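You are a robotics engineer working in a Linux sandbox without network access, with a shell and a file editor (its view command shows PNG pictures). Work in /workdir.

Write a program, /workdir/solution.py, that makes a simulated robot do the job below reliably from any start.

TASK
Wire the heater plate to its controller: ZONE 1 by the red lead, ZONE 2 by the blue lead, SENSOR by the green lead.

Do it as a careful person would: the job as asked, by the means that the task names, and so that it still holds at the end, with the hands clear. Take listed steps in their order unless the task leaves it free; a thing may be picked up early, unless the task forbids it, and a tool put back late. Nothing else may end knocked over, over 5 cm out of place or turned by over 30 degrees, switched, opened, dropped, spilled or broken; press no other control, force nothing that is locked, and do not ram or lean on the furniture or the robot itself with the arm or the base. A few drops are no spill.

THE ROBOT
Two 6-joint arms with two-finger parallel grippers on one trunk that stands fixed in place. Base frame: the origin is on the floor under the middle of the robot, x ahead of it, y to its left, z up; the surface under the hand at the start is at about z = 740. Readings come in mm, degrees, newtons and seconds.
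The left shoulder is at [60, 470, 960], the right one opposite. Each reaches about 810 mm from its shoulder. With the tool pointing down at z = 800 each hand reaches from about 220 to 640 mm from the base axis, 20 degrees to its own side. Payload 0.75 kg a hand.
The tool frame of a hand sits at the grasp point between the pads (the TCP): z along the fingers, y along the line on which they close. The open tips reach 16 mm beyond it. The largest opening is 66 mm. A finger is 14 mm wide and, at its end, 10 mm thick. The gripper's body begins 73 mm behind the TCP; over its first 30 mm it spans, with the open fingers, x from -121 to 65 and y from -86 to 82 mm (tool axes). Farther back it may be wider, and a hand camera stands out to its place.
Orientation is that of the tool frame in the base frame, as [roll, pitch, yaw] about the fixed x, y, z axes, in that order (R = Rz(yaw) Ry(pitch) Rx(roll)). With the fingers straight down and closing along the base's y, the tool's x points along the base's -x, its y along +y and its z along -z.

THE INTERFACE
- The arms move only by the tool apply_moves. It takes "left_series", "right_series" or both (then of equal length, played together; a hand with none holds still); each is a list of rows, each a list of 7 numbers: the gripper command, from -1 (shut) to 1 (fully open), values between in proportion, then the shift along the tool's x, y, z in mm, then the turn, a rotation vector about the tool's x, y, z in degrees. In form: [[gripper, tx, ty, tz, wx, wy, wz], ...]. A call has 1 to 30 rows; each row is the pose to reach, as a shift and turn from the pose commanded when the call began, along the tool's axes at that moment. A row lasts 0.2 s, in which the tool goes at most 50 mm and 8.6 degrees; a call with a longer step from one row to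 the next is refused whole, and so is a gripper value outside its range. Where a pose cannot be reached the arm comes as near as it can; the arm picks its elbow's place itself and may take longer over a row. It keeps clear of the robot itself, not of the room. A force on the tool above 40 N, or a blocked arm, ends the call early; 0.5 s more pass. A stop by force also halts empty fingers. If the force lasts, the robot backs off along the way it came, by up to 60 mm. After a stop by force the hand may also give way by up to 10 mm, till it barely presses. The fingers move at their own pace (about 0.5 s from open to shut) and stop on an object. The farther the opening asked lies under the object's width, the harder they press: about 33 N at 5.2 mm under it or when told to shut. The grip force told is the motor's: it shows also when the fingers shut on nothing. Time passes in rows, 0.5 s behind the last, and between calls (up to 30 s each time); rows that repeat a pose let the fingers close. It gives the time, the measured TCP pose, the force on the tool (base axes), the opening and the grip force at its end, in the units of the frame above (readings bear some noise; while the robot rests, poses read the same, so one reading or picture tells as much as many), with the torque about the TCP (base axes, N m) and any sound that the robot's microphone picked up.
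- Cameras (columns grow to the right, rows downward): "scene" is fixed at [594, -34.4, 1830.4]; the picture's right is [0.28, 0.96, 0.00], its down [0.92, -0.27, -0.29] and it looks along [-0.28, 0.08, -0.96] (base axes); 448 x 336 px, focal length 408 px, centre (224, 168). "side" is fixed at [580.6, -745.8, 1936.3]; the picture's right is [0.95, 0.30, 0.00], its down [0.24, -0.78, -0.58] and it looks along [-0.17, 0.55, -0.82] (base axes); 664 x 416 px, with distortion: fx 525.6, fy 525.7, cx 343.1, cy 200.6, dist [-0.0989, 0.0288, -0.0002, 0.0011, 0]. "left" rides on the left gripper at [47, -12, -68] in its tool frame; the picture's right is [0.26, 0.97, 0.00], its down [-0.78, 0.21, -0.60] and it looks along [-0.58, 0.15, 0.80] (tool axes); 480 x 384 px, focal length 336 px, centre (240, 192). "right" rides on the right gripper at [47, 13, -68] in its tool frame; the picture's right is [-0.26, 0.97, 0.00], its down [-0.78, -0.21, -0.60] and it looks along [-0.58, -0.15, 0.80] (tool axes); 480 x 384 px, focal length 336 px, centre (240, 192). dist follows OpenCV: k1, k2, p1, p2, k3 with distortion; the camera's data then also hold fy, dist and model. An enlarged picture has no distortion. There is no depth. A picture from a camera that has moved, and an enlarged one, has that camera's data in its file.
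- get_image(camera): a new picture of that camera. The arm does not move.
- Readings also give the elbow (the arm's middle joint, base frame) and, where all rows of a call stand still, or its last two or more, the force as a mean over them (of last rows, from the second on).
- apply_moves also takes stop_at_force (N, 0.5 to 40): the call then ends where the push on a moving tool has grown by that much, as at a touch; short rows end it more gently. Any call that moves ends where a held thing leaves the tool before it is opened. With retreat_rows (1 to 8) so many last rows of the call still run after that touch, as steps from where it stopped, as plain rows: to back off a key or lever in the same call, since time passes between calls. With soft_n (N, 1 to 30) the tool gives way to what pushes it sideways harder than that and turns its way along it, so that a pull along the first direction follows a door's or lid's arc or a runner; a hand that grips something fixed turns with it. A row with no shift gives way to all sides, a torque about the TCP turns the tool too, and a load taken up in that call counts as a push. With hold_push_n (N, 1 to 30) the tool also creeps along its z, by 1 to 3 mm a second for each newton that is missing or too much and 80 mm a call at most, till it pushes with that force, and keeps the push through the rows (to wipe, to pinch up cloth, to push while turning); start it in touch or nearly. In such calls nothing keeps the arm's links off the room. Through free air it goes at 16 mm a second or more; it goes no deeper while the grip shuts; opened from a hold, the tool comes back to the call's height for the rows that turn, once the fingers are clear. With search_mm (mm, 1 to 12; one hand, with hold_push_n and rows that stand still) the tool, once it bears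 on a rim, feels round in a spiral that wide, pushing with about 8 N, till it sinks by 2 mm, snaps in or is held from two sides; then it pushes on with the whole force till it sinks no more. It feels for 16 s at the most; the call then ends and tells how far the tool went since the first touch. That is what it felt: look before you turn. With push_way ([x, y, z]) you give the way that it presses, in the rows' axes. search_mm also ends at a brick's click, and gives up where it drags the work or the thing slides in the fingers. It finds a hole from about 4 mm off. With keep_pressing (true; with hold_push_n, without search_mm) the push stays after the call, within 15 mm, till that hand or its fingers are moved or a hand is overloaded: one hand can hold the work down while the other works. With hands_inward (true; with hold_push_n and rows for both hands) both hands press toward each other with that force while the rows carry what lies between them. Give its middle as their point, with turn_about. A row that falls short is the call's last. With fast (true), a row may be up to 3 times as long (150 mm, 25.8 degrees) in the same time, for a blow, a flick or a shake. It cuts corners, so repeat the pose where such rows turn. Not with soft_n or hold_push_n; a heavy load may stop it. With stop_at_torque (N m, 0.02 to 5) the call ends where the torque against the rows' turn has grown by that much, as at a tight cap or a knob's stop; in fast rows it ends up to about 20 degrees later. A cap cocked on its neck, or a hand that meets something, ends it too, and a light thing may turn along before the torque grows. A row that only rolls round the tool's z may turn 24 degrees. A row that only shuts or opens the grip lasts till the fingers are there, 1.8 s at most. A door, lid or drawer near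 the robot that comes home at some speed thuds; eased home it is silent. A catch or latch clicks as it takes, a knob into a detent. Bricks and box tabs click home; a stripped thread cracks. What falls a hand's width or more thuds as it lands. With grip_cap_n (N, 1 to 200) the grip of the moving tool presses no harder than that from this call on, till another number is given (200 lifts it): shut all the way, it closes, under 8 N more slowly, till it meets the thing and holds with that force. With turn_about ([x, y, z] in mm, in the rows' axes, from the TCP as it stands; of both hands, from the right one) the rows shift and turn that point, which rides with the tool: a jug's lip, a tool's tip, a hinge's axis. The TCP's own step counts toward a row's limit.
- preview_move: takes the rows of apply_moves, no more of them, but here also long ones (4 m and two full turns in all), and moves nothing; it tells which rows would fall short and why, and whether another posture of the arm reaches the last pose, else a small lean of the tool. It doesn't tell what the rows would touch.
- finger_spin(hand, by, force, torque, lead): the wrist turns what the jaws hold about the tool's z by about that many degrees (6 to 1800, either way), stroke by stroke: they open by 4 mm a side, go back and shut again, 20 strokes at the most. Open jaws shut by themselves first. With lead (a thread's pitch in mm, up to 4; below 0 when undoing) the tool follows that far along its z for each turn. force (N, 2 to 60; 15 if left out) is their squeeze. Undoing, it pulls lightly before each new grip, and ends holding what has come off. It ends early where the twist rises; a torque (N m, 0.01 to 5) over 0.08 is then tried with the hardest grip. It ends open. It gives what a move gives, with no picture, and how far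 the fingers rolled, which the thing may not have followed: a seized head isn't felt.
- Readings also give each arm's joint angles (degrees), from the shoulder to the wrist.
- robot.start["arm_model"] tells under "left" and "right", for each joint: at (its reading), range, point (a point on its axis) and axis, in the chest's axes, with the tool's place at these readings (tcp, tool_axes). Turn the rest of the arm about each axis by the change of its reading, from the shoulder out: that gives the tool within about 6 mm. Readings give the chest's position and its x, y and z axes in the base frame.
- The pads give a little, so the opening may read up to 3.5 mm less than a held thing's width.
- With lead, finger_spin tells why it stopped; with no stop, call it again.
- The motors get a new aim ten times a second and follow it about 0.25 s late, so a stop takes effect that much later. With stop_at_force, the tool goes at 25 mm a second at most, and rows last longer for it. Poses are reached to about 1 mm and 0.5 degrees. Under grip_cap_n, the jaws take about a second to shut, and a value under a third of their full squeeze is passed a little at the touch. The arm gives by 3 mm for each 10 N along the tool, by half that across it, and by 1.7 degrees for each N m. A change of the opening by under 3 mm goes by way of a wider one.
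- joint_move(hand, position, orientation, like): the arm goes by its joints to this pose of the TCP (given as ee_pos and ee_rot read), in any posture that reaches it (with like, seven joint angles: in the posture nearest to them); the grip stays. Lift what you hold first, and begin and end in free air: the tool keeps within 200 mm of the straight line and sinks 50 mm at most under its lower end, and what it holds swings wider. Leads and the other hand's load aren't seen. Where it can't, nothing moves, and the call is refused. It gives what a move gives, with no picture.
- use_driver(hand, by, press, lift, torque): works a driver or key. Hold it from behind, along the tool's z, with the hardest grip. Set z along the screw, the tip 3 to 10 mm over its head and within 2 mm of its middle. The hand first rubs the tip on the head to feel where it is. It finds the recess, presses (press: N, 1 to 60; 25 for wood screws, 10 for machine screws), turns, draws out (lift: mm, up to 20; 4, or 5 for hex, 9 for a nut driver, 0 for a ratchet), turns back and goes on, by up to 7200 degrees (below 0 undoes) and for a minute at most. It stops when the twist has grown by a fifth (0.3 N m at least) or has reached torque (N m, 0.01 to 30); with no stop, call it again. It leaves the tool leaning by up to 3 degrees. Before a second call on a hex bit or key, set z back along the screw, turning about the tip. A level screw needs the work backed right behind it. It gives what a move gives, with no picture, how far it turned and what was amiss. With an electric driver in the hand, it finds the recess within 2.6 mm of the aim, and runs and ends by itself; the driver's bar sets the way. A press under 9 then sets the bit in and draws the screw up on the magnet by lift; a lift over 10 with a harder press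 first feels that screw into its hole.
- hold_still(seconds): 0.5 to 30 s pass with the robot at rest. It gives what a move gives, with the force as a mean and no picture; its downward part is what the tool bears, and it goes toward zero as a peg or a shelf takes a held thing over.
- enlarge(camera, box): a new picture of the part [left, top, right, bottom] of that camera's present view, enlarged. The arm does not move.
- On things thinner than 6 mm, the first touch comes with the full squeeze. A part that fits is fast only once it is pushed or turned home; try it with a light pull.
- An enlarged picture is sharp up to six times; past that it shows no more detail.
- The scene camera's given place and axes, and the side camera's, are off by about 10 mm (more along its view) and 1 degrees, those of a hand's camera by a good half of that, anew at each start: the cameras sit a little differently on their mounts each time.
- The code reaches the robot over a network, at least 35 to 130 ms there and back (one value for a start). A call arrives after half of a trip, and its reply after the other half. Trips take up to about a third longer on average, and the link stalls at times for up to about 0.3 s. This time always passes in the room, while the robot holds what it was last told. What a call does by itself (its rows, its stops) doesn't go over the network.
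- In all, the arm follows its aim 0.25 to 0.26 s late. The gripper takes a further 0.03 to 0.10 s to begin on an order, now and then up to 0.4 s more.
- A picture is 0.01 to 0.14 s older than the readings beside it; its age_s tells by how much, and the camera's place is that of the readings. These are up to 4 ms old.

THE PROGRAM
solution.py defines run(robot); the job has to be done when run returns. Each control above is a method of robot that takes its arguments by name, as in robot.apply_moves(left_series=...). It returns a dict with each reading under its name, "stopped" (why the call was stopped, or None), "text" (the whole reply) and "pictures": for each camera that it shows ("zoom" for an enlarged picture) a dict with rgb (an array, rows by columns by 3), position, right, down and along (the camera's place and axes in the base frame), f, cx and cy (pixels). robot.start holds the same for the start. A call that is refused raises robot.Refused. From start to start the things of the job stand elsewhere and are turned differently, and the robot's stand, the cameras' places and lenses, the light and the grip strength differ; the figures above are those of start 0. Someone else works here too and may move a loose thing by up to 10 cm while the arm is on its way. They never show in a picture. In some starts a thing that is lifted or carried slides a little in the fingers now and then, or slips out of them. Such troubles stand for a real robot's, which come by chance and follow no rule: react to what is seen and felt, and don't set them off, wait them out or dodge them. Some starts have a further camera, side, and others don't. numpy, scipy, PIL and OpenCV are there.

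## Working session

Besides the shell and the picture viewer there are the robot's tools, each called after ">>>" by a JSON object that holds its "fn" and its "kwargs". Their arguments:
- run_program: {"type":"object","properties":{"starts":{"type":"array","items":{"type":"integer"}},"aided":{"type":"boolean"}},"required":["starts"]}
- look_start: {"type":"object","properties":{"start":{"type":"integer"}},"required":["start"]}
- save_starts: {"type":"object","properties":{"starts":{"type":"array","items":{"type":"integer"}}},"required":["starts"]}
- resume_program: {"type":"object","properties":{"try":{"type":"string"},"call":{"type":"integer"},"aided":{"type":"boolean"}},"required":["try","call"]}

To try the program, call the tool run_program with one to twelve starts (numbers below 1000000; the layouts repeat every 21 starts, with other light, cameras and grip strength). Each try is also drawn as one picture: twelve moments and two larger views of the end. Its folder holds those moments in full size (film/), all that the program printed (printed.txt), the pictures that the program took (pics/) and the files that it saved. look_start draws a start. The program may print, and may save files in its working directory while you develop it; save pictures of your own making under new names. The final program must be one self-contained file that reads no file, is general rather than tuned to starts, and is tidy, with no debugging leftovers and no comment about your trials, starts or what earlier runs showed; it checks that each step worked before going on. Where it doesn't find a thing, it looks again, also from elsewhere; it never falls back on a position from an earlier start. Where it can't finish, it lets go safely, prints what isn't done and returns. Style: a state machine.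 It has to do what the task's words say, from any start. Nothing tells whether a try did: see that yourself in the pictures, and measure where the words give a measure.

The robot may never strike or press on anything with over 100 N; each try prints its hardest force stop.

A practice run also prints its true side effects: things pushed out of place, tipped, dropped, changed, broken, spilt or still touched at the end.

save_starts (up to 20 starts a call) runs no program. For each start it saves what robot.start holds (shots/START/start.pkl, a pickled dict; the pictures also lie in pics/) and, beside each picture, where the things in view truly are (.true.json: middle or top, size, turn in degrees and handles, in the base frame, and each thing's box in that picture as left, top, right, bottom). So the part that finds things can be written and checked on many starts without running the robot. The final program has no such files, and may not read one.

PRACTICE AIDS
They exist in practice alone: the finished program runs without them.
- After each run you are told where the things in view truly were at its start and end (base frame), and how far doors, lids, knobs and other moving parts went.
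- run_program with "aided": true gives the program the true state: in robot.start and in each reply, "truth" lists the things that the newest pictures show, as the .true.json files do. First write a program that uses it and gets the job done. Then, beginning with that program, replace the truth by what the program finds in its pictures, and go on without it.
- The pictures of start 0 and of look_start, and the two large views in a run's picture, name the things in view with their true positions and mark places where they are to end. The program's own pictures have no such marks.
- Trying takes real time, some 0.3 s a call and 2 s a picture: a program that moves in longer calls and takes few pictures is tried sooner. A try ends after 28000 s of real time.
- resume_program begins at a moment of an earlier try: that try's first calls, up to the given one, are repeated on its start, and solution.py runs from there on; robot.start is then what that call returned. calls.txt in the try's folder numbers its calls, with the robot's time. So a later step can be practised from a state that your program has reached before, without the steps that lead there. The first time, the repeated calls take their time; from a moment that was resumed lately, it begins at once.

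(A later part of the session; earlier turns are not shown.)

```bash
cd /workdir/dev; cat main.py | head -420
```

```text
# Places from which a hand looks at its side of the table: x, y, z and tilt.
LOOKOUTS = ((320, 360, 1090, -20), (280, 120, 1090, -20), (400, 250, 1050, -10), (330, 500, 1050, -20),
            (260, 220, 1050, -30), (480, 380, 1030, -10), (330, 80, 1020, -10))
# Postures in which a hand looks at the near (0) or the far (1) face: swing, lean, angle ahead and distance.
POSTURES = ((0, 0, -10, 45, 330), (0, -40, -10, 45, 330), (1, -40, 45, 16, 270))
# Ways in which a plug may have swivelled between the fingertips.
SWIVELS = [Pose(turn([0, pitch, 0]), (0, 0, 9)) @ Pose(p=(0, 0, -9)) for pitch in (0, -22, 22, -45, 45)]
HELD_WIDTH = (15.0, 20.0)
PINCHED_WIDTH = (0.8, 9.0)
HOME_GAP = 3.0
MOST_ATTEMPTS = 12
MOST_MOVES_ASIDE = 3
MOST_HAULS = 5
MOST_ROUNDS = 2
MOST_STOPS = 50


class Job:
    """One end of one lead on its way to its socket, or only out of the way."""

    def __init__(self, colour, device, plug=None, in_socket=False, aside=False):
        self.colour, self.device, self.plug, self.in_socket, self.aside = colour, device, plug, in_socket, aside
        self.arm = self.grasp = self.spot = self.held = self.crossing = None
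        self.roll = self.plans = self.pushes = self.bumps = 0
        self.failed, self.seen_by = [], set()
        self.laying = self.troubled = False

    @property
    def socket(self):
        return self.device.socket(self.colour)

    def tool_at(self, depth, above=0):
        """The tool's pose with the pin that deep in the socket."""
        return self.socket @ rolled(self.roll) @ Pose(p=(depth - PIN_LENGTH, 0, above)) @ self.held.inv()

    def offset(self):
        """Where the held plug's pin tip is, seen from the socket."""
        return (self.socket.inv() @ self.arm.tool @ self.held)((PIN_LENGTH, 0, 0))

    @property
    def gripped(self):
        return self.held is not None and HELD_WIDTH[0] < self.arm.opening < HELD_WIDTH[1]

    @property
    def slip(self):
        """The plug's pose in the fingers, seen from the planned one."""
        return self.grasp.hold @ self.held

    def well_held(self):
        return -6 < self.slip.p[0] < 7 and self.slip.p[2] > -5 and angle_between(self.slip, Pose()) < 12


Haul = collections.namedtuple("Haul", "colour arm grasp piece goal")


class Wiring:
    """The state machine: each state is a method that returns the next one."""

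    def __init__(self, robot):
        self.link = Link(robot)
        self.arms = [Arm(self.link, "left"), Arm(self.link, "right")]
        self.devices = [Device("controller", FaceModel(False, -42, 84), (150, 200, 130)),
                        Device("heater plate", FaceModel(True, -44.2, 36), (220, 230, 84))]
        self.belief = Belief(self.arms, self.devices)
        self.leads = Leads(self.devices)
        self.attempts, self.moves_aside, self.searches, self.hauls = (collections.Counter() for _ in range(4))
        self.job = self.haul = self.working = None
        self.rounds = 1

    def run(self):
        state, stops = self.calibrate, 0
        while state:
            try:
                state = state()
            except (Stopped, self.link.robot.Refused):
                stops += 1
                state = self.recover if stops < MOST_STOPS else None
        for device, colour in itertools.product(self.devices, LEADS):
            if colour not in device.seated:
                print(f"Not done: the {colour} lead isn't in {LEADS[colour]} of the {device.name}.")

    # Moving and looking

    def travel(self, arm, goal, **options):
        if self.working not in (None, arm):
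            self.park(self.working)
        self.working = arm
        arm.move(*route(arm, self.devices, goal), **options)

    def park(self, arm):
        arm.move(*route(arm, self.devices, Pose(POINTING_DOWN, (300, 380 * arm.side, 1000))), pace=45)
        self.working = None

    def let_go(self, arm):
        arm.set_opening(max(PICK_OPENING - 4, arm.opening + 12 * (arm.grip < -0.9)))
        above = arm.tool.moved(20 * UP)
        arm.move(above, above.moved(30 * UP) @ Pose(p=(10, 0, -20)), pace=15)

    def look_from(self, arm, tool):
        self.travel(arm, tool, pace=45)
        arm.set_opening(FULL_OPENING)
        return arm.look()

    def look_down(self, arm, x, y, z, tilt):
        return self.look_from(arm, Pose(leaning(tilt), (x, y * arm.side, z)))

    def face_viewpoint(self, arm, device, swing, aim):
        return device.pose and viewpoint(arm, self.devices, device.pose(aim), device.pose.yaw + swing, 35, 18, 230)

    def arms_for(self, device):
        return sorted(self.arms, key=lambda arm: arm.side * (50 - device.pose.p[1]))

    def lying_plugs(self, view, colour, way=(0, 0, 0)):
        def lies_free(plug):
            place = view.on_level(view.project(plug(MIDDLE)), LYING_Z)
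            ray = unit(place - view.pose.p)
            seated = [np.linalg.norm(np.cross(ray, socket(MIDDLE) - place)) < 70 for socket in self.leads.seated(colour)]
            return (not any(seated) and -20 - 0.12 * view.depth(place) < plug.p[2] - LYING_Z < 45
                    and 150 < place[0] < 800 and min(d.gap([place]) for d in self.devices) > -15)

        return [unrolled(plug, UP) for plug in find_plugs(view, colour, way) if lies_free(plug)]

    def note_plugs(self, view):
        """Remembers the plugs that lie in the view, and returns them by colour."""
        seen = collections.defaultdict(list)
        for colour in LEADS:
            for plug in self.lying_plugs(view, colour):
                seen[colour].append(level(view.on_level(view.project(plug.p), LYING_Z), plug.yaw))
                self.leads.remember(colour, seen[colour][-1])
        return seen

    def see_plug(self, view, within):
        """Measures the job's plug anew; False if it isn't within that distance of where it was."""
        job, plugs = self.job, []
        if job.in_socket or within < 30:
            plug = track_plug(view, job.colour, [job.plug], variances(5, 5, 5, 3, 3, 5))
            plugs = [unrolled(plug, UP)] if plug else []
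        if not plugs and not job.in_socket:
            plugs = self.lying_plugs(view, job.colour, job.plug.R[:, 0])
        near = [plug for plug in plugs if distance(plug, job.plug) < within]
        if near:
            job.plug = min(near, key=lambda plug: distance(plug, job.plug))
        return bool(near)

    def see_held(self, view):
        """Measures how the plug sits in the fingers; False if it isn't there."""
        job, tool = self.job, self.job.arm.tool
        if not job.gripped:
            return False
        bare = copy.copy(view)
        bare.hidden = np.zeros_like(view.hidden)
        plug = track_plug(bare, job.colour, [tool @ swivel @ job.held for swivel in SWIVELS], variances(4, 4, 4, 4, 4, 4))
        if plug:
            held = tool.inv() @ plug
            job.held = unrolled(held, np.cross(held.R[:, 0], (0, 1, 0)) * np.sign(held.R[1, 1]))
        return bool(plug)

    def see_face(self, arm, device, view):
        if self.belief.observe(arm, device, view):
            return True
        seen = find_face(view, device.model)
        if seen is None or read_labels(view, device.model, seen, list(LEADS.values())) is None:
            return False
        self.belief.place(device, seen)
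        return self.belief.observe(arm, device, view, seen)

    def see_socket(self, view, device, colour):
        """Notes whether the plug is home; returns its pose if it only hangs in the socket."""
        socket = device.socket(colour)
        plug = track_plug(view, colour, [socket], variances(5, 2, 2, 3, 3, 3))
        device.seated.discard(colour)
        if plug is None or np.linalg.norm(socket.inv()(plug.p)[1:]) > 8:
            return None
        if socket.inv()(plug.p)[0] < -HOME_GAP:
            return unrolled(plug, UP)
        device.seated.add(colour)
        return None

    def read_face(self, arm, device):
        for swing, lookout in zip(itertools.cycle((0, 20, -20)), LOOKOUTS):
            tool = self.face_viewpoint(arm, device, swing, (0, 0, 12))
            view = self.look_from(arm, tool) if tool else self.look_down(arm, *lookout[:2], 1020, 10)
            seen = find_face(view, device.model)
            if seen is None:
                device.pose = None
                continue
            self.belief.place(device, seen)
            places = read_labels(view, device.model, seen, list(LEADS.values()))
            if tool and places is not None and self.belief.observe(arm, device, view, seen):
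                device.sockets = dict(zip(LEADS, places))
                return True
        return False

    def begin(self, colour, device, plug, in_socket=False):
        self.attempts[colour, device] += 1
        self.job = Job(colour, device, plug, in_socket)
        return self.plan

    def begin_aside(self, colour, plug):
        self.moves_aside[colour] += 1
        ends = [d for d in self.devices if colour not in d.seated]
        self.job = Job(colour, min(ends, key=lambda d: distance(d.pose, plug.moved((0, 4 * plug.yaw, 0)))), plug, aside=True)
        return self.plan

    # States

    def calibrate(self):
        """Finds each camera's place on its hand, and roughly the face that lies before it."""
        for arm, device in zip(self.arms, self.devices):
            arm.calibrate()
            seen = find_face(arm.view_of(arm.open_pictures[0]), device.model)
            if seen:
                self.belief.place(device, seen)
        for arm in self.arms:
            self.park(arm)
        return self.read_faces

    def read_faces(self):
        """Reads the labels of each face from near by."""
        for arms, device in zip((self.arms, self.arms[::-1]), self.devices):
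            if not device.sockets and not any(self.read_face(arm, device) for arm in arms):
                print(f"The {device.name} wasn't found.")
                return self.finish
        return self.measure_joints

    def measure_joints(self):
        """Looks at the faces in unlike postures, which shows the offsets in the joints' readings."""
        for arm, devices in zip(self.arms[::-1], (self.devices[::-1], self.devices)):
            for which, swing, *how in POSTURES:
                device = devices[which]
                tool = viewpoint(arm, self.devices, device.pose((0, 0, 12)), device.pose.yaw + swing * arm.side, *how)
                view = tool and self.look_from(arm, tool)
                seen = view and find_face(view, device.model)
                if seen and distance(seen, device.pose) < 90:
                    self.belief.observe(arm, device, view, seen)
        return self.survey

    def survey(self):
        """Looks over the table for the loose plugs."""
        self.job = None
        for lookouts in (LOOKOUTS[1::-1], LOOKOUTS[2:4]):
            for arm in sorted(self.arms, key=lambda arm: arm is not self.working):
                for lookout in lookouts:
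                    view = self.look_down(arm, *lookout)
                    arm.open_pictures.append(view.picture)
                    self.note_plugs(view)
                if not self.attempts:
                    arm.calibrate()
            if self.leads.all_known():
                break
        return self.choose

    def choose(self):
        """Takes the leads in their order; of each, first the end that leaves the other one slack."""
        self.job = None
        for colour in LEADS:
            ends = [d for d in self.devices if colour not in d.seated and self.attempts[colour, d] < MOST_ATTEMPTS]
            if not ends:
                continue
            for other, plug in self.leads.under_bow(colour):
                if self.moves_aside[other] < MOST_MOVES_ASIDE:
                    return self.begin_aside(other, plug)
            plugs = sorted(self.leads.loose[colour], key=lambda plug: -plug.p[1])
            if not plugs:
                self.job = Job(colour, ends[0])
                return self.search
            if len(ends) == 2 and len(plugs) > 1:
                left, right = sorted(ends, key=lambda d: -d.pose.p[1])
                ways = ((left, plugs[0], plugs[-1]), (right, plugs[-1], plugs[0]))
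                device, plug, _ = min(ways, key=lambda way: (self.hauls[colour, way[0]] // 3,
                                                             distance(way[0].socket(colour), way[2])))
            else:
                device, plug = min(itertools.product(ends, plugs), key=lambda way: distance(way[0].socket(colour), way[1]))
            return self.begin(colour, device, plug)
        return self.inspect

    def search(self):
        job = self.job
        for arm in self.arms_for(job.device):
            for lookout in LOOKOUTS:
                if self.note_plugs(self.look_down(arm, *lookout))[job.colour]:
                    return self.choose
        self.searches[job.colour] += 1
        return self.inspect if self.searches[job.colour] % 2 else self.find_lead

    def plan(self):
        """Picks arm and grasp, and a spot on the table if the plug doesn't go straight to its socket."""
        job = self.job
        job.plans += 1
        options = plug_in_options(self.arms, self.devices, job.socket)
        spots = functools.cache(lambda: self.leads.spots(job.colour, job.plug))
        for room in np.add(PICK_ROOMS, 15 * job.bumps):
            choice = (not job.aside and plan_direct(options, self.devices, job.plug, job.failed, room)
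                      or plan_relay(self.arms, options, self.devices, job.plug, job.failed, room, spots))
            if choice:
                break
        if not choice or job.plans > 7:
            self.leads.forget(job.colour, job.plug)
            return self.choose if job.aside else self.find_lead
        job.arm, job.grasp, job.spot = (*choice, None)[:3]
        return self.hover if job.in_socket or job.arm in job.seen_by else self.locate

    def locate(self):
        """Looks at the plug from above, and if need be from either side of that."""
        job = self.job
        heading = (job.grasp.at(job.plug) @ Pose(POINTING_DOWN)).yaw
        for beside, swing in ((0, 0), (70, 30), (-70, -30)):
            tool = viewpoint(job.arm, self.devices, job.plug(MIDDLE + (0, beside, 0)), heading + swing, 0, 25, 280)
            seen = self.note_plugs(self.look_from(job.arm, tool))[job.colour] if tool else []
            seen = [plug for plug in seen if distance(plug, job.plug) < 220]
            if seen:
                job.plug = min(seen, key=lambda plug: distance(plug, job.plug))
                job.seen_by.add(job.arm)
                return self.plan
        self.leads.forget(job.colour, job.plug)
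        return self.choose

    def hover(self):
        """Looks at the plug along the fingers. Another lead that lies on it is first moved aside."""
        job, arm, planned = self.job, self.job.arm, self.job.plug
        arm.set_opening(HOVER_OPENING)
        self.travel(arm, job.grasp.at(planned) @ HOVER)
        view = arm.look()
        if angle_between(arm.tool, job.grasp.at(planned)) > 20 or not self.see_plug(view, 150):
            job.failed += [(arm, job.grasp)] * (job.plans > 3)
            job.seen_by.clear()
            return self.plan
        if distance(planned, job.plug) > 30 or angle_between(planned, job.plug) > 15:
            return self.plan
        job.crossing = crossing_lead(view, job.plug, job.colour)
        if job.crossing and not (job.aside or job.in_socket):
            other = job.crossing[0]
            plugs = sorted(self.leads.loose[other], key=lambda plug: distance(plug, job.plug))
            if plugs and distance(plugs[0], job.plug) < 300 and self.moves_aside[other] < MOST_MOVES_ASIDE:
                return self.begin_aside(other, plugs[0])
        return self.descend

    def descend(self):
        """Goes down by steps. Past a crossing lead the fingers go shut, so that it can't get between them."""
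        job, arm = self.job, self.job.arm
        stages = [(0, -25, 12, PICK_OPENING), (0, 0, 13, PICK_OPENING)]
        if job.crossing:
            beside = -10 * job.crossing[1]
            stages[:1] = [(beside, -25, 14, 0), (beside, 0, 23, 0), (0, 0, 23, 0)]
        for beside, back, rise, opening in stages:
            arm.set_opening(opening)
            tool = job.grasp.at(job.plug) @ Pose(p=(0, 0, back))
            arm.move(tool.moved(beside * job.plug.R[:, 1] + rise * UP), pace=15)
            if not self.see_plug(arm.look(), 25) and opening:
                job.seen_by.clear()
                self.let_go(arm)
                return self.plan
        for rise, high in ((8, 3), (12, 3), (12, 5)):
            goal = job.grasp.at(job.plug)
            arm.move(goal.moved(rise * UP), goal, pace=4)
            self.see_plug(arm.look(), 10)
            miss = job.plug.R.T @ (arm.tool.p - job.grasp.at(job.plug).p)
            if np.all(np.abs(miss) < (3.5, 4.5, high)):
                return self.grip
        job.failed.append((arm, job.grasp))
        self.let_go(arm)
        return self.plan

    def grip(self):
        """Shuts the fingers, a little higher if their tips catch on the table, and lifts the plug."""
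        job, arm = self.job, self.job.arm
        self.leads.remember(job.colour, job.plug)
        try:
            arm.set_opening(0)
        except Stopped:
            arm.set_opening(PICK_OPENING)
            arm.move(arm.tool.moved(8 * UP), job.grasp.at(job.plug).moved(2.5 * UP), pace=4)
            arm.set_opening(0)
        job.held = job.grasp.settled(arm.tool.inv() @ job.plug)
        if not job.gripped:
            if arm.opening < HELD_WIDTH[0] or job.in_socket:
                return self.recover
            self.let_go(arm)
            return self.find_lead
        arm.move(arm.tool.moved(-35 * job.socket.R[:, 0] if job.in_socket else 45 * UP), pace=12)
        job.in_socket = False
        if not self.see_held(arm.look()):
            return self.recover
        self.leads.forget(job.colour, job.plug)
        return self.carry if job.well_held() and not job.spot else self.set_down

    def set_down(self):
        """Lays the plug on the table, to take it anew."""
        job, arm = self.job, self.job.arm
        job.laying = True
        hold = job.held.inv() if angle_between(job.slip, Pose()) < 15 else job.grasp.hold
        spot = job.spot or spot_for(arm, self.devices, hold, self.leads.spots(job.colour, arm.tool @ job.held))
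        goal = spot @ hold
        lowest = goal(np.r_[FINGER_TIP, job.held(rings(BARREL + BOOT + PIN))])[:, 2].min()
        goal = goal.moved(max(TABLE_Z - lowest, 0) * UP)
        self.travel(arm, goal.moved(40 * UP), pace=20)
        arm.move(goal.moved(2 * UP), pace=6)
        self.let_go(arm)
        self.leads.remember(job.colour, spot)
        if job.troubled:
            return self.inspect
        if job.aside or self.attempts[job.colour, job.device] >= MOST_ATTEMPTS:
            return self.survey
        return self.begin(job.colour, job.device, spot)

    def carry(self):
        job, arm = self.job, self.job.arm
        cost, job.roll = best_roll(arm, self.devices, job.held.inv(), job.socket)
        if np.isinf(cost):
            return self.set_down
        self.travel(arm, job.tool_at(-36, np.interp(job.grasp.tilt, (25, 45), (85, 55))), pace=20)
        view = arm.look()
        if not self.see_held(view):
            return self.recover
        job.troubled = not self.see_face(arm, job.device, view)
        return self.set_down if job.troubled else self.align

    def align(self):
```

```bash
cd /workdir/dev; sed -n 420,570p main.py; cat dbg.py; cat tl.py
```

```text
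    def align(self):
        job, arm = self.job, self.job.arm
        for depth in (-20, -5, -5, -5, -5)[min(job.pushes, 1):]:
            if not job.well_held():
                return self.set_down
            arm.move(job.tool_at(depth), pace=15, way=job.socket.R[:, 0])
            view = arm.look()
            if not self.see_held(view):
                return self.recover
            seen = self.belief.observe(arm, job.device, view)
            if depth > -10 and seen and np.linalg.norm(job.offset()[1:]) < 1.0:
                break
        return self.push

    def push(self):
        """Steers the pin along the socket's axis, with more and more force once it is in, till it snaps home."""
        job, arm = self.job, self.job.arm
        job.pushes += 1
        self.link.heard = ""
        wanted, steer = 3, np.zeros(2)
        with contextlib.suppress(Stopped):
            for step in itertools.count():
                depth = min(wanted, max(job.offset()[0], 0) + 3.5)
                goal = job.tool_at(depth).moved(job.socket.R[:, 1:] @ steer)
                arm.press(goal, 1.3 * (wanted - depth) * job.socket.R[:, 0])
                on_rim = job.offset()[0] < min(0.8 + np.linalg.norm(job.offset()[1:]), 2)
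                if "snap" in self.link.heard or wanted > 30 or (on_rim and step > 4):
                    break
                steer = np.clip(steer - 0.7 * job.offset()[1:], -6, 6)
                wanted = 6 if on_rim else wanted + 3
        arm.relax()
        depth = job.offset()[0]
        if "snap" in self.link.heard or (job.pushes > 2 and depth > PIN_LENGTH - 1 and job.slip.p[0] > -3.5):
            return self.release
        arm.move(arm.tool.moved(-(depth + 14) * job.socket.R[:, 0]), pace=5)
        if not self.see_held(arm.look()):
            return self.recover
        fingers_in_the_way = depth > 7 and job.slip.p[0] < -3.5
        return self.set_down if fingers_in_the_way or job.pushes >= 4 else self.align

    def release(self):
        self.let_go(self.job.arm)
        return self.verify

    def verify(self):
        job = self.job
        job.pushes = 0
        view = job.arm.look()
        self.belief.observe(job.arm, job.device, view)
        hanging = self.see_socket(view, job.device, job.colour)
        if hanging and self.attempts[job.colour, job.device] < MOST_ATTEMPTS:
            return self.begin(job.colour, job.device, hanging, in_socket=True)
        wired = len(self.leads.seated(job.colour)) == len(self.devices)
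        return self.survey if wired and any(self.leads.loose.values()) else self.choose

    def find_lead(self):
        """Where no hand gets at a plug, or it isn't seen, plans to draw it into the open by its lead."""
        job, self.job = self.job, None
        self.hauls[job.colour, job.device] += 1
        if self.hauls[job.colour, job.device] > MOST_HAULS:
            self.attempts[job.colour, job.device] = MOST_ATTEMPTS
            return self.choose
        pieces = [piece for arm in self.arms for lookout in LOOKOUTS[:2]
                  for piece in find_lead_pieces(self.look_down(arm, *lookout), job.colour)]
        plug = pieces and (job.plug or self.leads.hidden_end(job.colour, pieces))
        pieces = [piece for piece in pieces if unit(plug.inv()(piece.p))[0] < -0.6]
        choice = plan_haul(self.arms, self.devices, pieces, functools.partial(self.leads.hauls, job.colour, plug))
        if not choice:
            return self.choose
        self.haul = Haul(job.colour, *choice)
        return self.pinch

    def pinch(self):
        colour, arm, grasp, piece, _ = self.haul
        arm.set_opening(HOVER_OPENING)
        self.travel(arm, grasp.at(piece) @ HOVER)
        for back in (45, 0):
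            seen = [other for other in find_lead_pieces(arm.look(), colour)
                    if distance(other, piece) < 80 and angle_between(other, piece) < 40]
            if not seen:
                return self.survey
            piece = min(seen, key=lambda other: distance(other, piece))
            arm.set_opening(PICK_OPENING)
            arm.move(grasp.at(piece).moved(14 * UP) @ Pose(p=(0, 0, -back)), pace=15)
        arm.pinch()
        arm.move(arm.tool.moved(30 * UP), pace=10)
        return self.draw if PINCHED_WIDTH[0] < arm.opening < PINCHED_WIDTH[1] else self.recover

    def draw(self):
        _, arm, grasp, piece, goal = self.haul
        self.travel(arm, goal.moved(arm.tool.p - grasp.at(piece).p - 15 * UP), pace=15)
        self.let_go(arm)
        return self.survey

    def recover(self):
        """After a stop or a slip: lays down what is still held, lets go, and goes on from what is seen then."""
        job = self.job
        if self.working:
            self.working.relax()
            if job and job.gripped and not (job.pushes or job.in_socket or job.laying):
                job.spot, job.troubled = None, True
                return self.set_down
            self.let_go(self.working)
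        if not all(device.sockets for device in self.devices):
            return self.read_faces
        if job and (job.pushes or job.in_socket):
            return self.verify
        if job and job.grasp and not job.held:
            job.failed.append((job.arm, job.grasp))
            job.seen_by.clear()
            job.bumps += 1
            return self.plan
        return self.survey

    def inspect(self):
        """Looks at all sockets once more, and takes up again what isn't home."""
        self.job = None
        for device in sorted(self.devices, key=lambda d: self.arms_for(d)[0] is not self.working):
            arm = self.arms_for(device)[0]
            hanging = {}
            for swing in (0, 20, -20):
                tool = self.face_viewpoint(arm, device, swing, (-12, 0, 0))
                view = tool and self.look_from(arm, tool)
                if view and self.see_face(arm, device, view):
                    hanging = {c: self.see_socket(view, device, c) for c in LEADS if not hanging or c not in device.seated}
                    if len(device.seated) == len(LEADS):
                        break
            for colour, plug in hanging.items():
                if plug and self.attempts[colour, device] < MOST_ATTEMPTS:
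                    return self.begin(colour, device, plug, in_socket=True)
        undone = [end for end in itertools.product(LEADS, self.devices) if end[0] not in end[1].seated]
        if any(self.attempts[end] < MOST_ATTEMPTS for end in undone):
            return self.choose
        return self.start_over if undone and self.rounds < MOST_ROUNDS else self.finish

    def start_over(self):
        """Gives the ends that were given up another round, with the leads as they lie now."""
        self.rounds += 1
        for counter in (self.attempts, self.moves_aside, self.hauls):
            counter.clear()
        return self.survey

    def finish(self):
        if self.working:
            self.park(self.working)
        return None


def run(robot):
    Wiring(robot).run()


# ---- debugging (not part of the final program)
import pickle, functools, traceback, time
np.set_printoptions(precision=1, suppress=True, linewidth=250)
LOG = []; OUT = open('log.txt', 'w'); CUR = {}
def say(*a): print(*a, file=OUT); OUT.flush()
def hook(owner, name):
    def deco(f):
        old = owner[name] if isinstance(owner, dict) else getattr(owner, name)
        new = functools.wraps(old)(lambda *a, **k: f(old, *a, **k))
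        if isinstance(owner, dict): owner[name] = new
        else: setattr(owner, name, new)
    return deco
def P(p): return None if p is None else (p.R.copy(), p.p.copy())
def truth(name, near):
    c = sorted([t for t in CUR.get('truth') or [] if t['name'] == name], key=lambda t: np.linalg.norm(np.array(t['centre']) - near))
    return 'T%s y%d t%d' % (np.array(c[0]['centre']), c[0]['yaw'] + 90, c[0]['tilt'] - 90) if c else ''
def desc(p): return '%s y%.1f t%.1f' % (p((-16, 0, 0)), p.yaw, np.degrees(np.arcsin(p.R[2, 0])))
for n in [n for n in vars(Wiring) if n in 'calibrate read_faces locate survey choose search plan hover descend grip set_down carry align push release verify recover inspect finish measure_joints find_lead pinch draw start_over'.split()]:
    @hook(Wiring, n)
    def _(old, w, n=n):
        CUR['w'] = w; CUR['state'] = n; j = w.job
        say('%s %.0fs call %d' % (n.upper(), w.link.reading['time_s'], CUR.get('calls', 0)), *((j.colour, j.device.name, 'ASIDE' * j.aside) if j and n in ('plan', 'search', 'recover') else ()),
            *((j.arm.name, j.grasp.angles, j.spot and (j.spot.p[:2], round(j.spot.yaw))) if n == 'hover' else ()), *((j.crossing,) if n == 'descend' and j.crossing else ()), *((j.roll, 'D%.0f' % j.arm.chain.stretch(j.arm.tool), j.arm.joints) if n == 'align' else ()))
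        if n in ('pinch', 'draw'): h = w.haul; say('  haul', h.colour, h.arm.name, h.grasp.angles, desc(h.piece), h.goal.p - h.piece.p, 'opening', h.arm.opening, 'tool', h.arm.tool.p)
        CUR.setdefault('states', collections.Counter())[n] += 1
        if CUR.get('pic', 0) > 300 and n != 'finish': say('CAP'); print('CAP'); return w.finish
        try: return old(w)
        except Exception as e: say('  !!', type(e).__name__, str(e)[:200]); raise
@hook(Link, 'play')
def _(old, link, hand, rows, **k):
    CUR['calls'] = CUR.get('calls', 0) + 1
    r = old(link, hand, rows, **k); R = link.reading; CUR['truth'] = R.get('truth')
    if len(rows) == 1 and CUR['state'] == 'grip' and not any(rows[0][1:]): say('  width', R[hand + '_grip_width'])
    if k: say('  pinched', R[hand + '_grip_width'], R[hand + '_wrist_force'], R[hand + '_ee_pos'], R['text'][:400].replace(chr(10), ' | '))
    if R.get('heard') or r: say('  heard', R.get('heard'), (r or '')[:90])
    return r
@hook(Arm, 'command')
def _(old, arm, aims, **k):
    q0 = arm.joints
    try: return old(arm, aims, **k)
    finally:
        R = arm.link.reading; w = CUR['w']
        LOG.append(('move', arm.name, dict(state=CUR['state'], q0=q0, aims=np.array(aims), q=arm.joints, F=R[arm.name + '_wrist_force'], t=R['time_s'], stopped=R['stopped'], ee=R[arm.name + '_ee_pos'])))
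        if CUR['state'] == 'push': say('   off', w.job.offset(), 'F', np.array(R[arm.name + '_wrist_force']) @ w.job.socket.R, arm.opening, truth(w.job.colour + ' plug', w.job.socket.p))
@hook(Arm, 'picture')
def _(old, arm):
    CUR['calls'] = CUR.get('calls', 0) + 1
    reply = arm.link.robot.get_image(camera=arm.name); p = reply['pictures'][arm.name]; CUR['truth'] = reply.get('truth'); w = CUR['w']; j = w.job
    CUR['pic'] = CUR.get('pic', -1) + 1
    LOG.append(('pic', arm.name, dict(n=CUR['pic'], state=CUR['state'], picture=p, truth=CUR['truth'], tool=P(arm.tool), read=P(arm.read), mount=P(arm.mount), opening=arm.opening, q=arm.joints,
        faces=[P(d.pose) for d in w.devices], colour=j and j.colour, plug=j and P(j.plug), held=j and P(j.held), device=j and w.devices.index(j.device))))
    return p
@hook(Wiring, 'see_plug')
def _(old, w, *a):
    r = old(w, *a); j = w.job
    say('  #%d plug' % CUR['pic'], r, desc(j.plug), 'miss', j.plug.R.T @ (j.arm.tool.p - j.grasp.at(j.plug).p), truth(j.colour + ' plug', j.plug.p)); return r
@hook(globals(), 'fit_plug')
def _(old, *a, **k):
    r = old(*a, **k); CUR['q'] = max(r[1], CUR['q']); return r
@hook(Wiring, 'see_held')
def _(old, w, *a):
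    r = old(w, *a); j = w.job; d = j.grasp.hold @ j.held
    say('  #%d held' % CUR['pic'], r, j.arm.opening, d.p, turn_of(d.R), 'q%.2f' % CUR['q'], truth(j.colour + ' plug', j.arm.tool.p)); return r
@hook(globals(), 'track_plug')
def _(old, *a):
    CUR['q'] = 0; r = old(*a); CUR['tp'] = r; return r
@hook(Wiring, 'see_socket')
def _(old, w, view, device, colour):
    r = old(w, view, device, colour); say('  #%d socket' % CUR['pic'], colour, colour in device.seated, CUR['tp'] and device.socket(colour).inv()(CUR['tp'].p), 'q%.2f' % CUR['q'], truth(colour + ' plug', device.socket(colour).p)); return r
@hook(globals(), 'fit_face')
def _(old, *a, **k):
    r = old(*a, **k); CUR['face'] = r[2:]; return r
@hook(Belief, 'observe')
def _(old, b, arm, device, *a):
    r = old(b, arm, device, *a); j = CUR['w'].job
    say('  #%d face' % CUR['pic'], r, '%d/%d' % CUR['face'], device.pose.p, '%.1f' % device.pose.yaw, 'err', arm.error.p, turn_of(arm.error.R), arm.chain.offsets, *(('off', j.offset()) if CUR['state'] == 'align' else ())); return r
@hook(globals(), 'calibrate_mount')
def _(old, *a):
    r = old(*a); say('  mount', r[0].p, turn_of(r[0].R @ a[1].R.T), round(r[1], 2)); return r
@hook(Wiring, 'note_plugs')
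def _(old, w, *a):
    r = old(w, *a); say('  #%d loose' % CUR['pic'], {c[0]: [(int(p.p[0]), int(p.p[1]), int(p.yaw)) for p in v] for c, v in r.items() if v}); return r
@hook(globals(), 'run')
def _(old, robot):
    try: old(robot)
    except Exception: say(traceback.format_exc()); raise
    finally:
        pickle.dump(LOG, open('log.pkl', 'wb')); s = CUR['states']
        print('pics', CUR['pic'], {k: s[k] for k in ('search', 'hover', 'grip', 'set_down', 'push', 'recover', 'find_lead', 'draw', 'inspect') if s[k]})
# offline helpers
import pickle, sys, glob, json
sys.path.insert(0,'/workdir/dev')
for f in ('geo','hand','plug','face','kin'):
    try: exec(compile(open(f'/workdir/dev/{f}.py').read(),f'/workdir/dev/{f}.py','exec'))
    except FileNotFoundError: pass
from mont import mont
np.set_printoptions(precision=2, suppress=True, linewidth=200)
def campose(P):
    R=np.array([P['right'],P['down'],P['along']]).T
    return Pose(Rotation.from_matrix(R).as_matrix(),P['position'])
def toolpose(st,h): return Pose(Rotation.from_euler('xyz',st[h+'_ee_rot'],degrees=True).as_matrix(),st[h+'_ee_pos'])
def loadlog(n): return pickle.load(open(sorted(glob.glob(f'/workdir/runs/{n}*/log.pkl'),key=len)[0],'rb'))
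def dots(im,px,c,s=1):
    for p in px:
        if abs(p).max()<3000: cv2.circle(im,tuple(int(v) for v in np.round(((p+.5)*s-.5)*16)),12,c,-1,cv2.LINE_AA,4)
def draw_plug(im,v,pose,s=1):
    for o,c in ((BARREL,(255,255,0)),(BOOT,(0,255,255)),(PIN,(255,0,255))):
        dots(im,v.project(pose(silhouette(v,pose,o,50)[0])),c,s)
MODEL0=json.loads([l for l in open('/workdir/runs/003_start0/printed.txt') if l.startswith('{"left"')][0])
CH={h:Chain(MODEL0[h],Pose(p=(0,0,960))) for h in MODEL0}
def joints(r,h): return np.delete(np.array(r[h+'_joint angles']),2)
```

```bash
cd /workdir/dev; cat geo.py hand.py; cat plan.py
```

```text
import collections
import contextlib
import copy
import functools
import itertools

import cv2
import numpy as np
from scipy.ndimage import gaussian_filter1d, map_coordinates
from scipy.spatial.distance import cdist
from scipy.spatial.transform import Rotation

TABLE_Z = 740.0
UP = np.array([0.0, 0.0, 1.0])


def unit(v):
    return v / np.maximum(np.linalg.norm(v, axis=-1, keepdims=True), 1e-9)


def turn(rotvec):
    return Rotation.from_rotvec(rotvec, degrees=True).as_matrix()


def turn_of(matrix):
    return Rotation.from_matrix(matrix).as_rotvec(degrees=True)


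class Pose:
    """A rigid transform: rotation R and place p."""

    def __init__(self, R=None, p=(0, 0, 0)):
        self.R = np.eye(3) if R is None else np.array(R, float)
        self.p = np.array(p, float)

    def __matmul__(self, other):
        return Pose(self.R @ other.R, self(other.p))

    def __call__(self, points):
        return np.asarray(points, float) @ self.R.T + self.p

    def inv(self):
        return Pose(self.R.T, -self.R.T @ self.p)

    def moved(self, shift=(0, 0, 0), rotvec=(0, 0, 0)):
        """Shifted, and turned about its own origin, in the outer frame's axes."""
        return Pose(turn(rotvec) @ self.R, self.p + shift)

    def way_to(self, other):
        """The shift and turn with which moved gives the other pose."""
        return np.r_[other.p - self.p, turn_of(other.R @ self.R.T)]

    @property
    def yaw(self):
        return np.degrees(np.arctan2(self.R[1, 0], self.R[0, 0]))


def level(place, yaw):
    return Pose(turn([0, 0, yaw]), place)


def between(a, b, share):
    return a.moved(*np.split(a.way_to(b) * share, 2))


def steps(a, b, mm, degrees):
    """Poses from a to b, no farther apart than that."""
    shift, rotvec = np.split(a.way_to(b), 2)
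    count = int(np.ceil(max(np.linalg.norm(shift) / mm, np.linalg.norm(rotvec) / degrees, 1)))
    return [between(a, b, (k + 1) / count) for k in range(count)]


def distance(a, b):
    return np.linalg.norm(a.p - b.p)


def angle_between(a, b):
    """Degrees between the x axes of two poses."""
    return np.degrees(np.arccos(np.clip(a.R[:, 0] @ b.R[:, 0], -1, 1)))


def unrolled(pose, up):
    """The pose turned about its x until its z is nearest to up."""
    left = unit(np.cross(up, pose.R[:, 0]))
    return Pose(np.c_[pose.R[:, 0], left, np.cross(pose.R[:, 0], left)], pose.p)


class View:
    """A picture together with the pose of its camera."""

    def __init__(self, picture, pose):
        self.picture = picture
        self.rgb = picture["rgb"].astype(np.float32)
        self.grey = self.rgb.mean(2)
        self.f = picture["f"]
        self.centre = np.array([picture["cx"], picture["cy"]]) - 0.5
        self.pose = pose
        self.hidden = np.zeros(self.grey.shape, bool)

    def project(self, points):
        q = (np.asarray(points, float) - self.pose.p) @ self.pose.R
        return q[..., :2] / np.maximum(q[..., 2:], 1.0) * self.f + self.centre

    def depth(self, points):
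        return (np.asarray(points, float) - self.pose.p) @ self.pose.R[:, 2]

    def ray(self, pixels):
        q = (np.asarray(pixels, float) - self.centre) / self.f
        return np.concatenate([q, np.ones_like(q[..., :1])], -1) @ self.pose.R.T

    def on_level(self, pixels, z):
        ray = self.ray(pixels)
        return self.pose.p + ray * (z - self.pose.p[2]) / np.minimum(ray[..., 2:], -1e-3)

    def sees(self, pixels, hidden=None):
        rows, cols = self.grey.shape
        x, y = np.moveaxis(np.round(pixels).astype(int), -1, 0)
        inside = (x >= 1) & (x < cols - 1) & (y >= 1) & (y < rows - 1)
        hidden = self.hidden if hidden is None else hidden
        return inside & ~hidden[y.clip(0, rows - 1), x.clip(0, cols - 1)]


def sample(image, pixels):
    return map_coordinates(image, [pixels[..., 1], pixels[..., 0]], order=1, mode="nearest")


def edge_offsets(image, pixels, normals, reach, polarity):
    """How far along each normal the best edge lies, and its step in value.

    A polarity of 1 asks for a rise along the normal, -1 for a fall, 0 for either.
    """
    steps = np.arange(-reach - 2, reach + 2.01, 0.5)
    profile = sample(image, pixels[:, None] + steps[:, None] * normals[:, None])
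    slope = gaussian_filter1d(profile, 1.6, axis=1, order=1, mode="nearest") * 6
    polarity = np.broadcast_to(polarity, len(pixels))[:, None]
    slope = np.where(polarity == 0, np.abs(slope), slope * polarity)
    peak = (slope[:, 1:-1] >= slope[:, :-2]) & (slope[:, 1:-1] > slope[:, 2:])
    liked = slope[:, 1:-1] * peak * np.exp(-0.5 * (steps[1:-1] / (reach + 1)) ** 2)
    liked[:, :3] = liked[:, -3:] = 0
    best = liked.argmax(1) + 1
    rows = np.arange(len(pixels))
    a, b, c = slope[rows, best - 1], slope[rows, best], slope[rows, best + 1]
    fine = np.clip(0.5 * (a - c) / np.minimum(a - 2 * b + c, -1e-6), -0.5, 0.5)
    return steps[best] + 0.5 * fine, np.where(liked.max(1) > 0, b, 0)


def variances(*spread):
    return np.diag(np.square(np.array(spread, float)))


def fit_pose(pose, match, prior, covariance, reaches, noise=1.0):
    """Moves a model until its outline lies on the edges found by match(pose, reach).

    match yields (view, model points, image normals, edge pixels). The prior's covariance is
    in mm along and degrees about the outer axes; noise is an edge's error in pixels. Returns
    the pose, its covariance and the number of edge points that agree with it.
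    """
    weight = np.linalg.inv(covariance)
    info, agreeing = weight, 0
    for reach in reaches:
        matches = [m for m in match(pose, reach) if len(m[1])]
        for scale in (reach, 0.5 * reach, max(0.25 * reach, 0.6), max(0.15 * reach, 0.5)):
            off = pose.way_to(prior)
            info, pull, agreeing = weight.copy(), weight @ off, 0
            for view, points, normals, found in matches:
                world = pose(points)
                pixels = view.project(world)
                miss = ((found - pixels) * normals).sum(1)
                along = np.c_[view.f * normals, -((pixels - view.centre) * normals).sum(1)]
                push = (along / view.depth(world)[:, None]) @ view.pose.R.T
                jacobian = np.c_[push, np.radians(np.cross(world - pose.p, push))]
                trust = 1.0 / (1 + (miss / scale) ** 2) ** 2 / max(scale, noise) ** 2
                info += jacobian.T @ (jacobian * trust[:, None])
                pull += jacobian.T @ (miss * trust)
                agreeing += int((np.abs(miss) < 1.0).sum())
            step = np.linalg.solve(info, pull)
            pose = pose.moved(step[:3], step[3:])
    return pose, np.linalg.inv(info), agreeing


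def line_points(a, b, count):
    a, b = np.array(a, float), np.array(b, float)
    share = (np.arange(count)[:, None] + 0.5) / count
    return a + (b - a) * share, np.tile(unit(b - a), (count, 1))


def image_normals(view, world, tangents, outward):
    """Pixels of outline points, and unit normals there on the side of outward."""
    pixels = view.project(world)
    along = unit(view.project(world + 0.1 * tangents) - pixels)
    normals = np.c_[-along[:, 1], along[:, 0]]
    side = ((view.project(world + 0.1 * outward) - pixels) * normals).sum(1)
    return pixels, normals * np.where(side < 0, -1, 1)[:, None]


def fill_hull(mask, pixels):
    hull = cv2.convexHull(np.round(np.clip(pixels, -4000, 4000)).astype(np.int32))
    cv2.fillConvexPoly(mask, hull, 1)


def grown(mask, by):
    disc = cv2.getStructuringElement(cv2.MORPH_ELLIPSE, (2 * by + 1, 2 * by + 1))
    return cv2.dilate(mask.astype(np.uint8), disc) > 0


# A finger in the tool frame, with its pad at y = 0 and its back toward +y.
FINGER_EDGES = (
    ((7.2, 2.4, 16), (13.5, 14.8, -14), (1, 0.5, 0), 16),
    ((7.2, 0, 16), (-2.4, 0, 16), (0, -1, 1), 8),
    ((-2.4, 0, 16), (-12.65, 2.7, -14), (-1, -1, 0), 16),
)
FINGER_TIP = ((7.2, 0, 16), (7.2, 2.4, 16), (-2.4, 0, 16), (-2.4, 2.4, 16))
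FINGER_WAIST = ((17.7, 23.1, -34), (17.7, 4.0, -34), (-19.5, 4.0, -34), (-19.5, 23.1, -34))
FINGER_ROOT = tuple((x, y, z) for x, z in ((23.5, -44), (23.5, -58), (-26, -44), (-26, -58)) for y in (5, 27))


def on_finger(points, side, opening):
    return (np.asarray(points, float) + [0, opening / 2, 0]) * [1, side, 1]


def finger_mask(view, tool, opening, margin=4):
    mask = np.zeros(view.grey.shape, np.uint8)
    for side, part in itertools.product((-1, 1), (FINGER_TIP, FINGER_ROOT)):
        fill_hull(mask, view.project(tool(on_finger(FINGER_WAIST + part, side, opening))))
    return grown(mask, margin)


def calibrate_mount(pictures, mount, opening):
    """The camera's pose in the tool frame, from the outline of the open fingers."""
    parts = []
    for side in (-1, 1):
        for a, b, outward, count in FINGER_EDGES:
            points, tangents = line_points(on_finger(a, side, opening), on_finger(b, side, opening), count)
            parts.append((points, tangents, np.tile(np.multiply(outward, [1, side, 1]), (count, 1))))
    points, tangents, outward = (np.concatenate(x) for x in zip(*parts))
    view = View(pictures[0], Pose(mount.R))
    brightest = np.max([p["rgb"].mean(2) for p in pictures], 0).astype(np.float32)
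    nominal = Pose(p=-mount.p)

    blurred = cv2.GaussianBlur(np.log(brightest + 20), (0, 0), 2)
    _, normals = image_normals(view, nominal(points), tangents, outward)
    span = np.arange(-14, 14.1, 1.0)
    shifts = np.array(list(itertools.product(span, span, span[::2])))
    pixels = view.project(nominal(points) + shifts[:, None])
    step = sample(blurred, pixels + 4 * normals) - sample(blurred, pixels - 4 * normals)
    guess = nominal.moved(shifts[np.minimum(step, 0.8).sum(1).argmax()])

    def match(pose, reach):
        pixels, normals = image_normals(view, pose(points), tangents, outward)
        offsets, strength = edge_offsets(brightest, pixels, normals, reach, 1)
        good = view.sees(pixels) & (strength > 8)
        yield view, points[good], normals[good], (pixels + offsets[:, None] * normals)[good]

    pose, _, agreeing = fit_pose(guess, match, nominal, variances(10, 10, 10, 0.5, 0.5, 0.5), (8, 5, 3, 2))
    return pose.inv() @ view.pose, agreeing / len(points)


def block(low, high):
    """Points that fill a box."""
    spans = [np.linspace(a, b, int(np.ceil((b - a) / 24)) + 1) for a, b in zip(low, high)]
    return np.array(list(itertools.product(*spans)))


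# The hand behind its fingers, in the tool frame: rail, housing, its stalk, camera and wrist.
HAND_BODY = np.concatenate([
    block((-22, -86, -100), (22, 86, -73)), block((-119, -22, -130), (-72, 22, -87)),
    block((-72, -10, -128), (-30, 10, -108)), block((40, -26, -90), (65, 26, -68)),
    block((-32, -32, -200), (32, 32, -100))])
FINGER_BODY = np.concatenate([FINGER_TIP, np.add(FINGER_TIP, FINGER_WAIST) / 2, FINGER_WAIST, FINGER_ROOT])

PICK_OPENING = 34.0
HOVER_OPENING = 52.0
TIP_SETBACK = 11.5
TIP_RISE = 2.5
HOVER = Pose(p=(25, 0, -100))
CARRY_Z = TABLE_Z + 100
PICK_ROOMS = (22, 10, 0)
SPOT_ROOM = 26
SKEWS_AND_ROLLS = ((0, 0), (-16, 0), (16, 0), (0, -12), (0, 12))
PINCH_SKEWS = (0, -20, 20, -40, 40, -55, 55)
TILTS = (4, 10, 16, 22, 28, 34, 40, 45)


def clearance(devices, tool, opening, room=0):
    """The hand's least distance from the table, and from that room round the devices. The fingers may come nearer."""
    body = tool(HAND_BODY)
    fingers = tool(np.concatenate([on_finger(FINGER_BODY, side, opening) for side in (-1, 1)]))
    return min(body[:, 2].min() - TABLE_Z, *(min(d.gap(body), d.gap(fingers) + 12) - room for d in devices))


def stand_clearance(tool):
    """The hand's distance from the robot's trunk and from the beam that bears its arms."""
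    x, _, z = tool(HAND_BODY).T
    return np.minimum(x - 125, np.maximum(x - 182, z - 865)).min()


def rolled(degrees):
    return Pose(turn([degrees, 0, 0]))


class Grasp:
    """A way to take a plug by its barrel: the hand tilted along it, perhaps askew, rolled or facing its tail."""

    def __init__(self, tilt, skew=0, roll=0, backward=False):
        self.tilt, self.angles = tilt, np.array([tilt, skew, roll, 180 * backward])
        R = turn([0, 0, 180 * backward]) @ leaning(tilt)
        tips = np.array(FINGER_TIP) @ R.T
        rise = max(TIP_RISE, 1 + PICK_OPENING / 2 * abs(np.sin(np.radians(roll))))
        self.hold = Pose(R, (-TIP_SETBACK - tips[:, 0].max(), 0, rise - PLUG_RADIUS - tips[:, 2].min()))
        pivot = Pose(p=(-TIP_SETBACK - 5, 0, 0))
        self.swing = pivot @ Pose(turn([0, 0, skew])) @ pivot.inv() @ rolled(roll)
        self.awkwardness = ((tilt - 25) / 14) ** 2 + (skew / 10) ** 2 + (roll / 6) ** 2 + 14 * backward

    def at(self, plug):
        return plug @ self.swing @ self.hold

    def settled(self, plug):
        """How a plug between the open fingers will sit once they have shut on it."""
        held = plug @ self.swing
        return Pose(held.R, held.p * [1, 0, 1])

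    def unlike(self, other):
        return np.abs(self.angles - other.angles).sum() > 6


def pose_cost(arm, devices, tool, opening, longest, room=0):
    """Grows as a pose stretches the arm, straightens its wrist or brings the hand close to something."""
    stretch = arm.chain.stretch(tool)
    if stretch > longest:
        return np.inf
    gap, (bend, roll) = clearance(devices, tool, opening, room), arm.chain.wrist_angles(tool)
    margins = np.array([longest - stretch, stretch - 185, gap - 6, bend - 9, 110 - roll, stand_clearance(tool)])
    if margins.min() < 0:
        return np.inf
    return np.sum((np.maximum([120, 40, 18, 14, 50, 25] - margins, 0) / [42, 25, 6, 7, 28, 12]) ** 2)


def pick_cost(arm, devices, grasp, plug, room):
    """The cost of a grasp whose hand stays that far from the devices on its way down."""
    tool, cost = grasp.at(plug), grasp.awkwardness
    for share, opening in ((0, PICK_OPENING), (0.45, PICK_OPENING), (1, HOVER_OPENING)):
        if np.isfinite(cost):
            cost += pose_cost(arm, devices, tool @ Pose(p=share * HOVER.p), opening, 596, room) / 3
    return cost


def best_roll(arm, devices, hold, socket):
    """The cost of plugging in with this hold, and the roll about the socket's axis that serves best."""
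    return min(((roll / 22) ** 2 + strain + pose_cost(arm, devices, socket @ rolled(roll) @ hold, 28, longest), roll)
               for roll in range(-42, 43, 7) for longest, strain in ((576, 0), (594, 15)))


def plug_in_options(arms, devices, socket):
    """The arms and tilts that serve the socket nearly best, with their costs."""
    options = [(best_roll(arm, devices, Grasp(tilt).hold, socket)[0], arm, tilt) for arm in arms for tilt in TILTS[2:]]
    return [option for option in options if option[0] < min(cost for cost, _, _ in options) + 10]


def cheapest(choices, possible=lambda *choice: True):
    """Of tuples that begin with a cost, the rest of the cheapest possible one."""
    for cost, *choice in sorted(choices, key=lambda c: c[0]):
        if np.isfinite(cost) and possible(*choice):
            return choice
    return None


def pick_choices(arms_and_grasps, devices, plug, failed, room):
    """Those of them that can take the plug and aren't like one that failed, with their costs."""
    choices = [(pick_cost(arm, devices, grasp, plug, room), arm, grasp) for arm, grasp in arms_and_grasps
               if all(arm is not other_arm or grasp.unlike(other) for other_arm, other in failed)]
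    return sorted((choice for choice in choices if np.isfinite(choice[0])), key=lambda choice: choice[0])


def plan_direct(options, devices, plug, failed, room):
    """The arm and grasp that take the plug straight to its socket, or None."""
    choices = []
    for onward, arm, tilt in options:
        grasps = [(arm, Grasp(tilt, *how)) for how in SKEWS_AND_ROLLS]
        choices += [(onward + cost, arm, grasp) for cost, _, grasp in pick_choices(grasps, devices, plug, failed, room)]
    return cheapest(choices, lambda arm, grasp: arm.reaches(grasp.at(plug)))


def plan_relay(arms, options, devices, plug, failed, room, spots):
    """An arm, a grasp and one of the spots, from which the plug can then go straight to its socket."""
    grasps = [Grasp(tilt, *how, backward) for tilt, how, backward in itertools.product(TILTS, SKEWS_AND_ROLLS, (False, True))]
    picks = pick_choices(itertools.product(arms, grasps), devices, plug, failed, room)
    picks = list(itertools.islice((pick for pick in picks if pick[1].reaches(pick[2].at(plug))), 10))
    ways_on = [(cost, arm, Grasp(tilt)) for cost, arm, tilt in options]
    choices = []
    for spot_cost, spot in spots() if picks and options else []:
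        onward = min(cost + pick_cost(arm, devices, grasp, spot, SPOT_ROOM) for cost, arm, grasp in ways_on)
        if np.isfinite(onward):
            choices += [(spot_cost + (cost + onward + lay_cost(arm, devices, spot @ grasp.hold)) / 2, arm, grasp, spot)
                        for cost, arm, grasp in picks]
        if len(choices) > 500:
            break
    return cheapest(choices, lambda arm, grasp, spot: arm.reaches(spot @ grasp.hold))


def plan_haul(arms, devices, pieces, shifts):
    """An arm, a grasp, one of the pieces of lead, and where the hand is to bring that."""
    grasps, choices = [Grasp(*how) for how in itertools.product(TILTS[::2], PINCH_SKEWS)], []
    for piece in pieces:
        picks = pick_choices(itertools.product(arms, grasps), devices, piece, [], PICK_ROOMS[1])[:2]
        for (pick, arm, grasp), (cost, shift) in itertools.product(picks, shifts(piece) if picks else []):
            goal = Grasp(min(grasp.tilt, 16), grasp.angles[1]).at(piece.moved(shift))
            choices.append((cost + (pick + lay_cost(arm, devices, goal)) / 3, arm, grasp, piece, goal))
    return cheapest(choices, lambda arm, grasp, piece, goal: arm.reaches(grasp.at(piece)) and arm.reaches(goal))


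def lay_cost(arm, devices, tool):
    return pose_cost(arm, devices, tool, PICK_OPENING, 590, SPOT_ROOM)


def spot_for(arm, devices, hold, spots):
    """That one of the spots on which this hand lays its plug best."""
    return min(spots, key=lambda s: s[0] + min(lay_cost(arm, devices, s[1] @ hold), 1000))[1]


def route(arm, devices, goal):
    """Poses that lead to the goal over the leads and round the devices."""
    start, halfway = arm.tool, arm.halfway(goal)
    wanted = min(25, *(clearance(devices, pose, arm.opening) - 2 for pose in (start, goal)))
    low, high = np.maximum(sorted((start.p[2], goal.p[2])), CARRY_Z)
    routes = []
    for height, back in ((high, 0), (high, 50), (high, 100), (low, 0), (low, 80), (high + 60, 0), (high + 60, 80),
                         (high, 150), (high + 130, 0), (high + 130, 100)):
        middle = halfway.moved((-back, 0, 0))
        poses = [Pose(pose.R, (*pose.p[:2], height)) for pose in (start, middle, goal)] + [goal]
        passed = [pose for a, b in zip([start] + poses, poses) for pose in steps(a, b, 20, 10)]
        gap = min(min(clearance(devices, pose, arm.opening) - wanted, 598 - arm.chain.stretch(pose),
                      stand_clearance(pose) + 10, arm.chain.wrist_angles(pose)[0] - 7) for pose in passed)
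        if gap >= 0:
            return poses
        routes.append((-gap, poses))
    return cheapest(routes)[0]


def viewpoint(arm, devices, place, heading, lean, ahead, away):
    """A pose, about so turned and tilted, from which the hand's camera sees the place.

    The place lies about that far away, and by the angle ahead off the direction of the fingers.
    """
    sight = turn(ahead * np.array([-0.26 * arm.side, -0.97, 0])) @ UP
    choices = []
    for swing, tilt, farther in itertools.product(range(-60, 61, 15), (-10, 0, 10), (-40, 0, 40, 80)):
        R = turn([0, 0, heading + swing]) @ leaning(lean + tilt)
        tool = Pose(R, place - R @ (arm.mount.p + max(away + farther, 230) * sight))
        cost = (swing / 20) ** 2 + (tilt / 12) ** 2 + abs(farther) / 50
        choices.append((cost + 0.3 * pose_cost(arm, devices, tool, FULL_OPENING, 590, 14), tool))
    choice = cheapest(choices, arm.reaches)
    return choice and choice[0]
```

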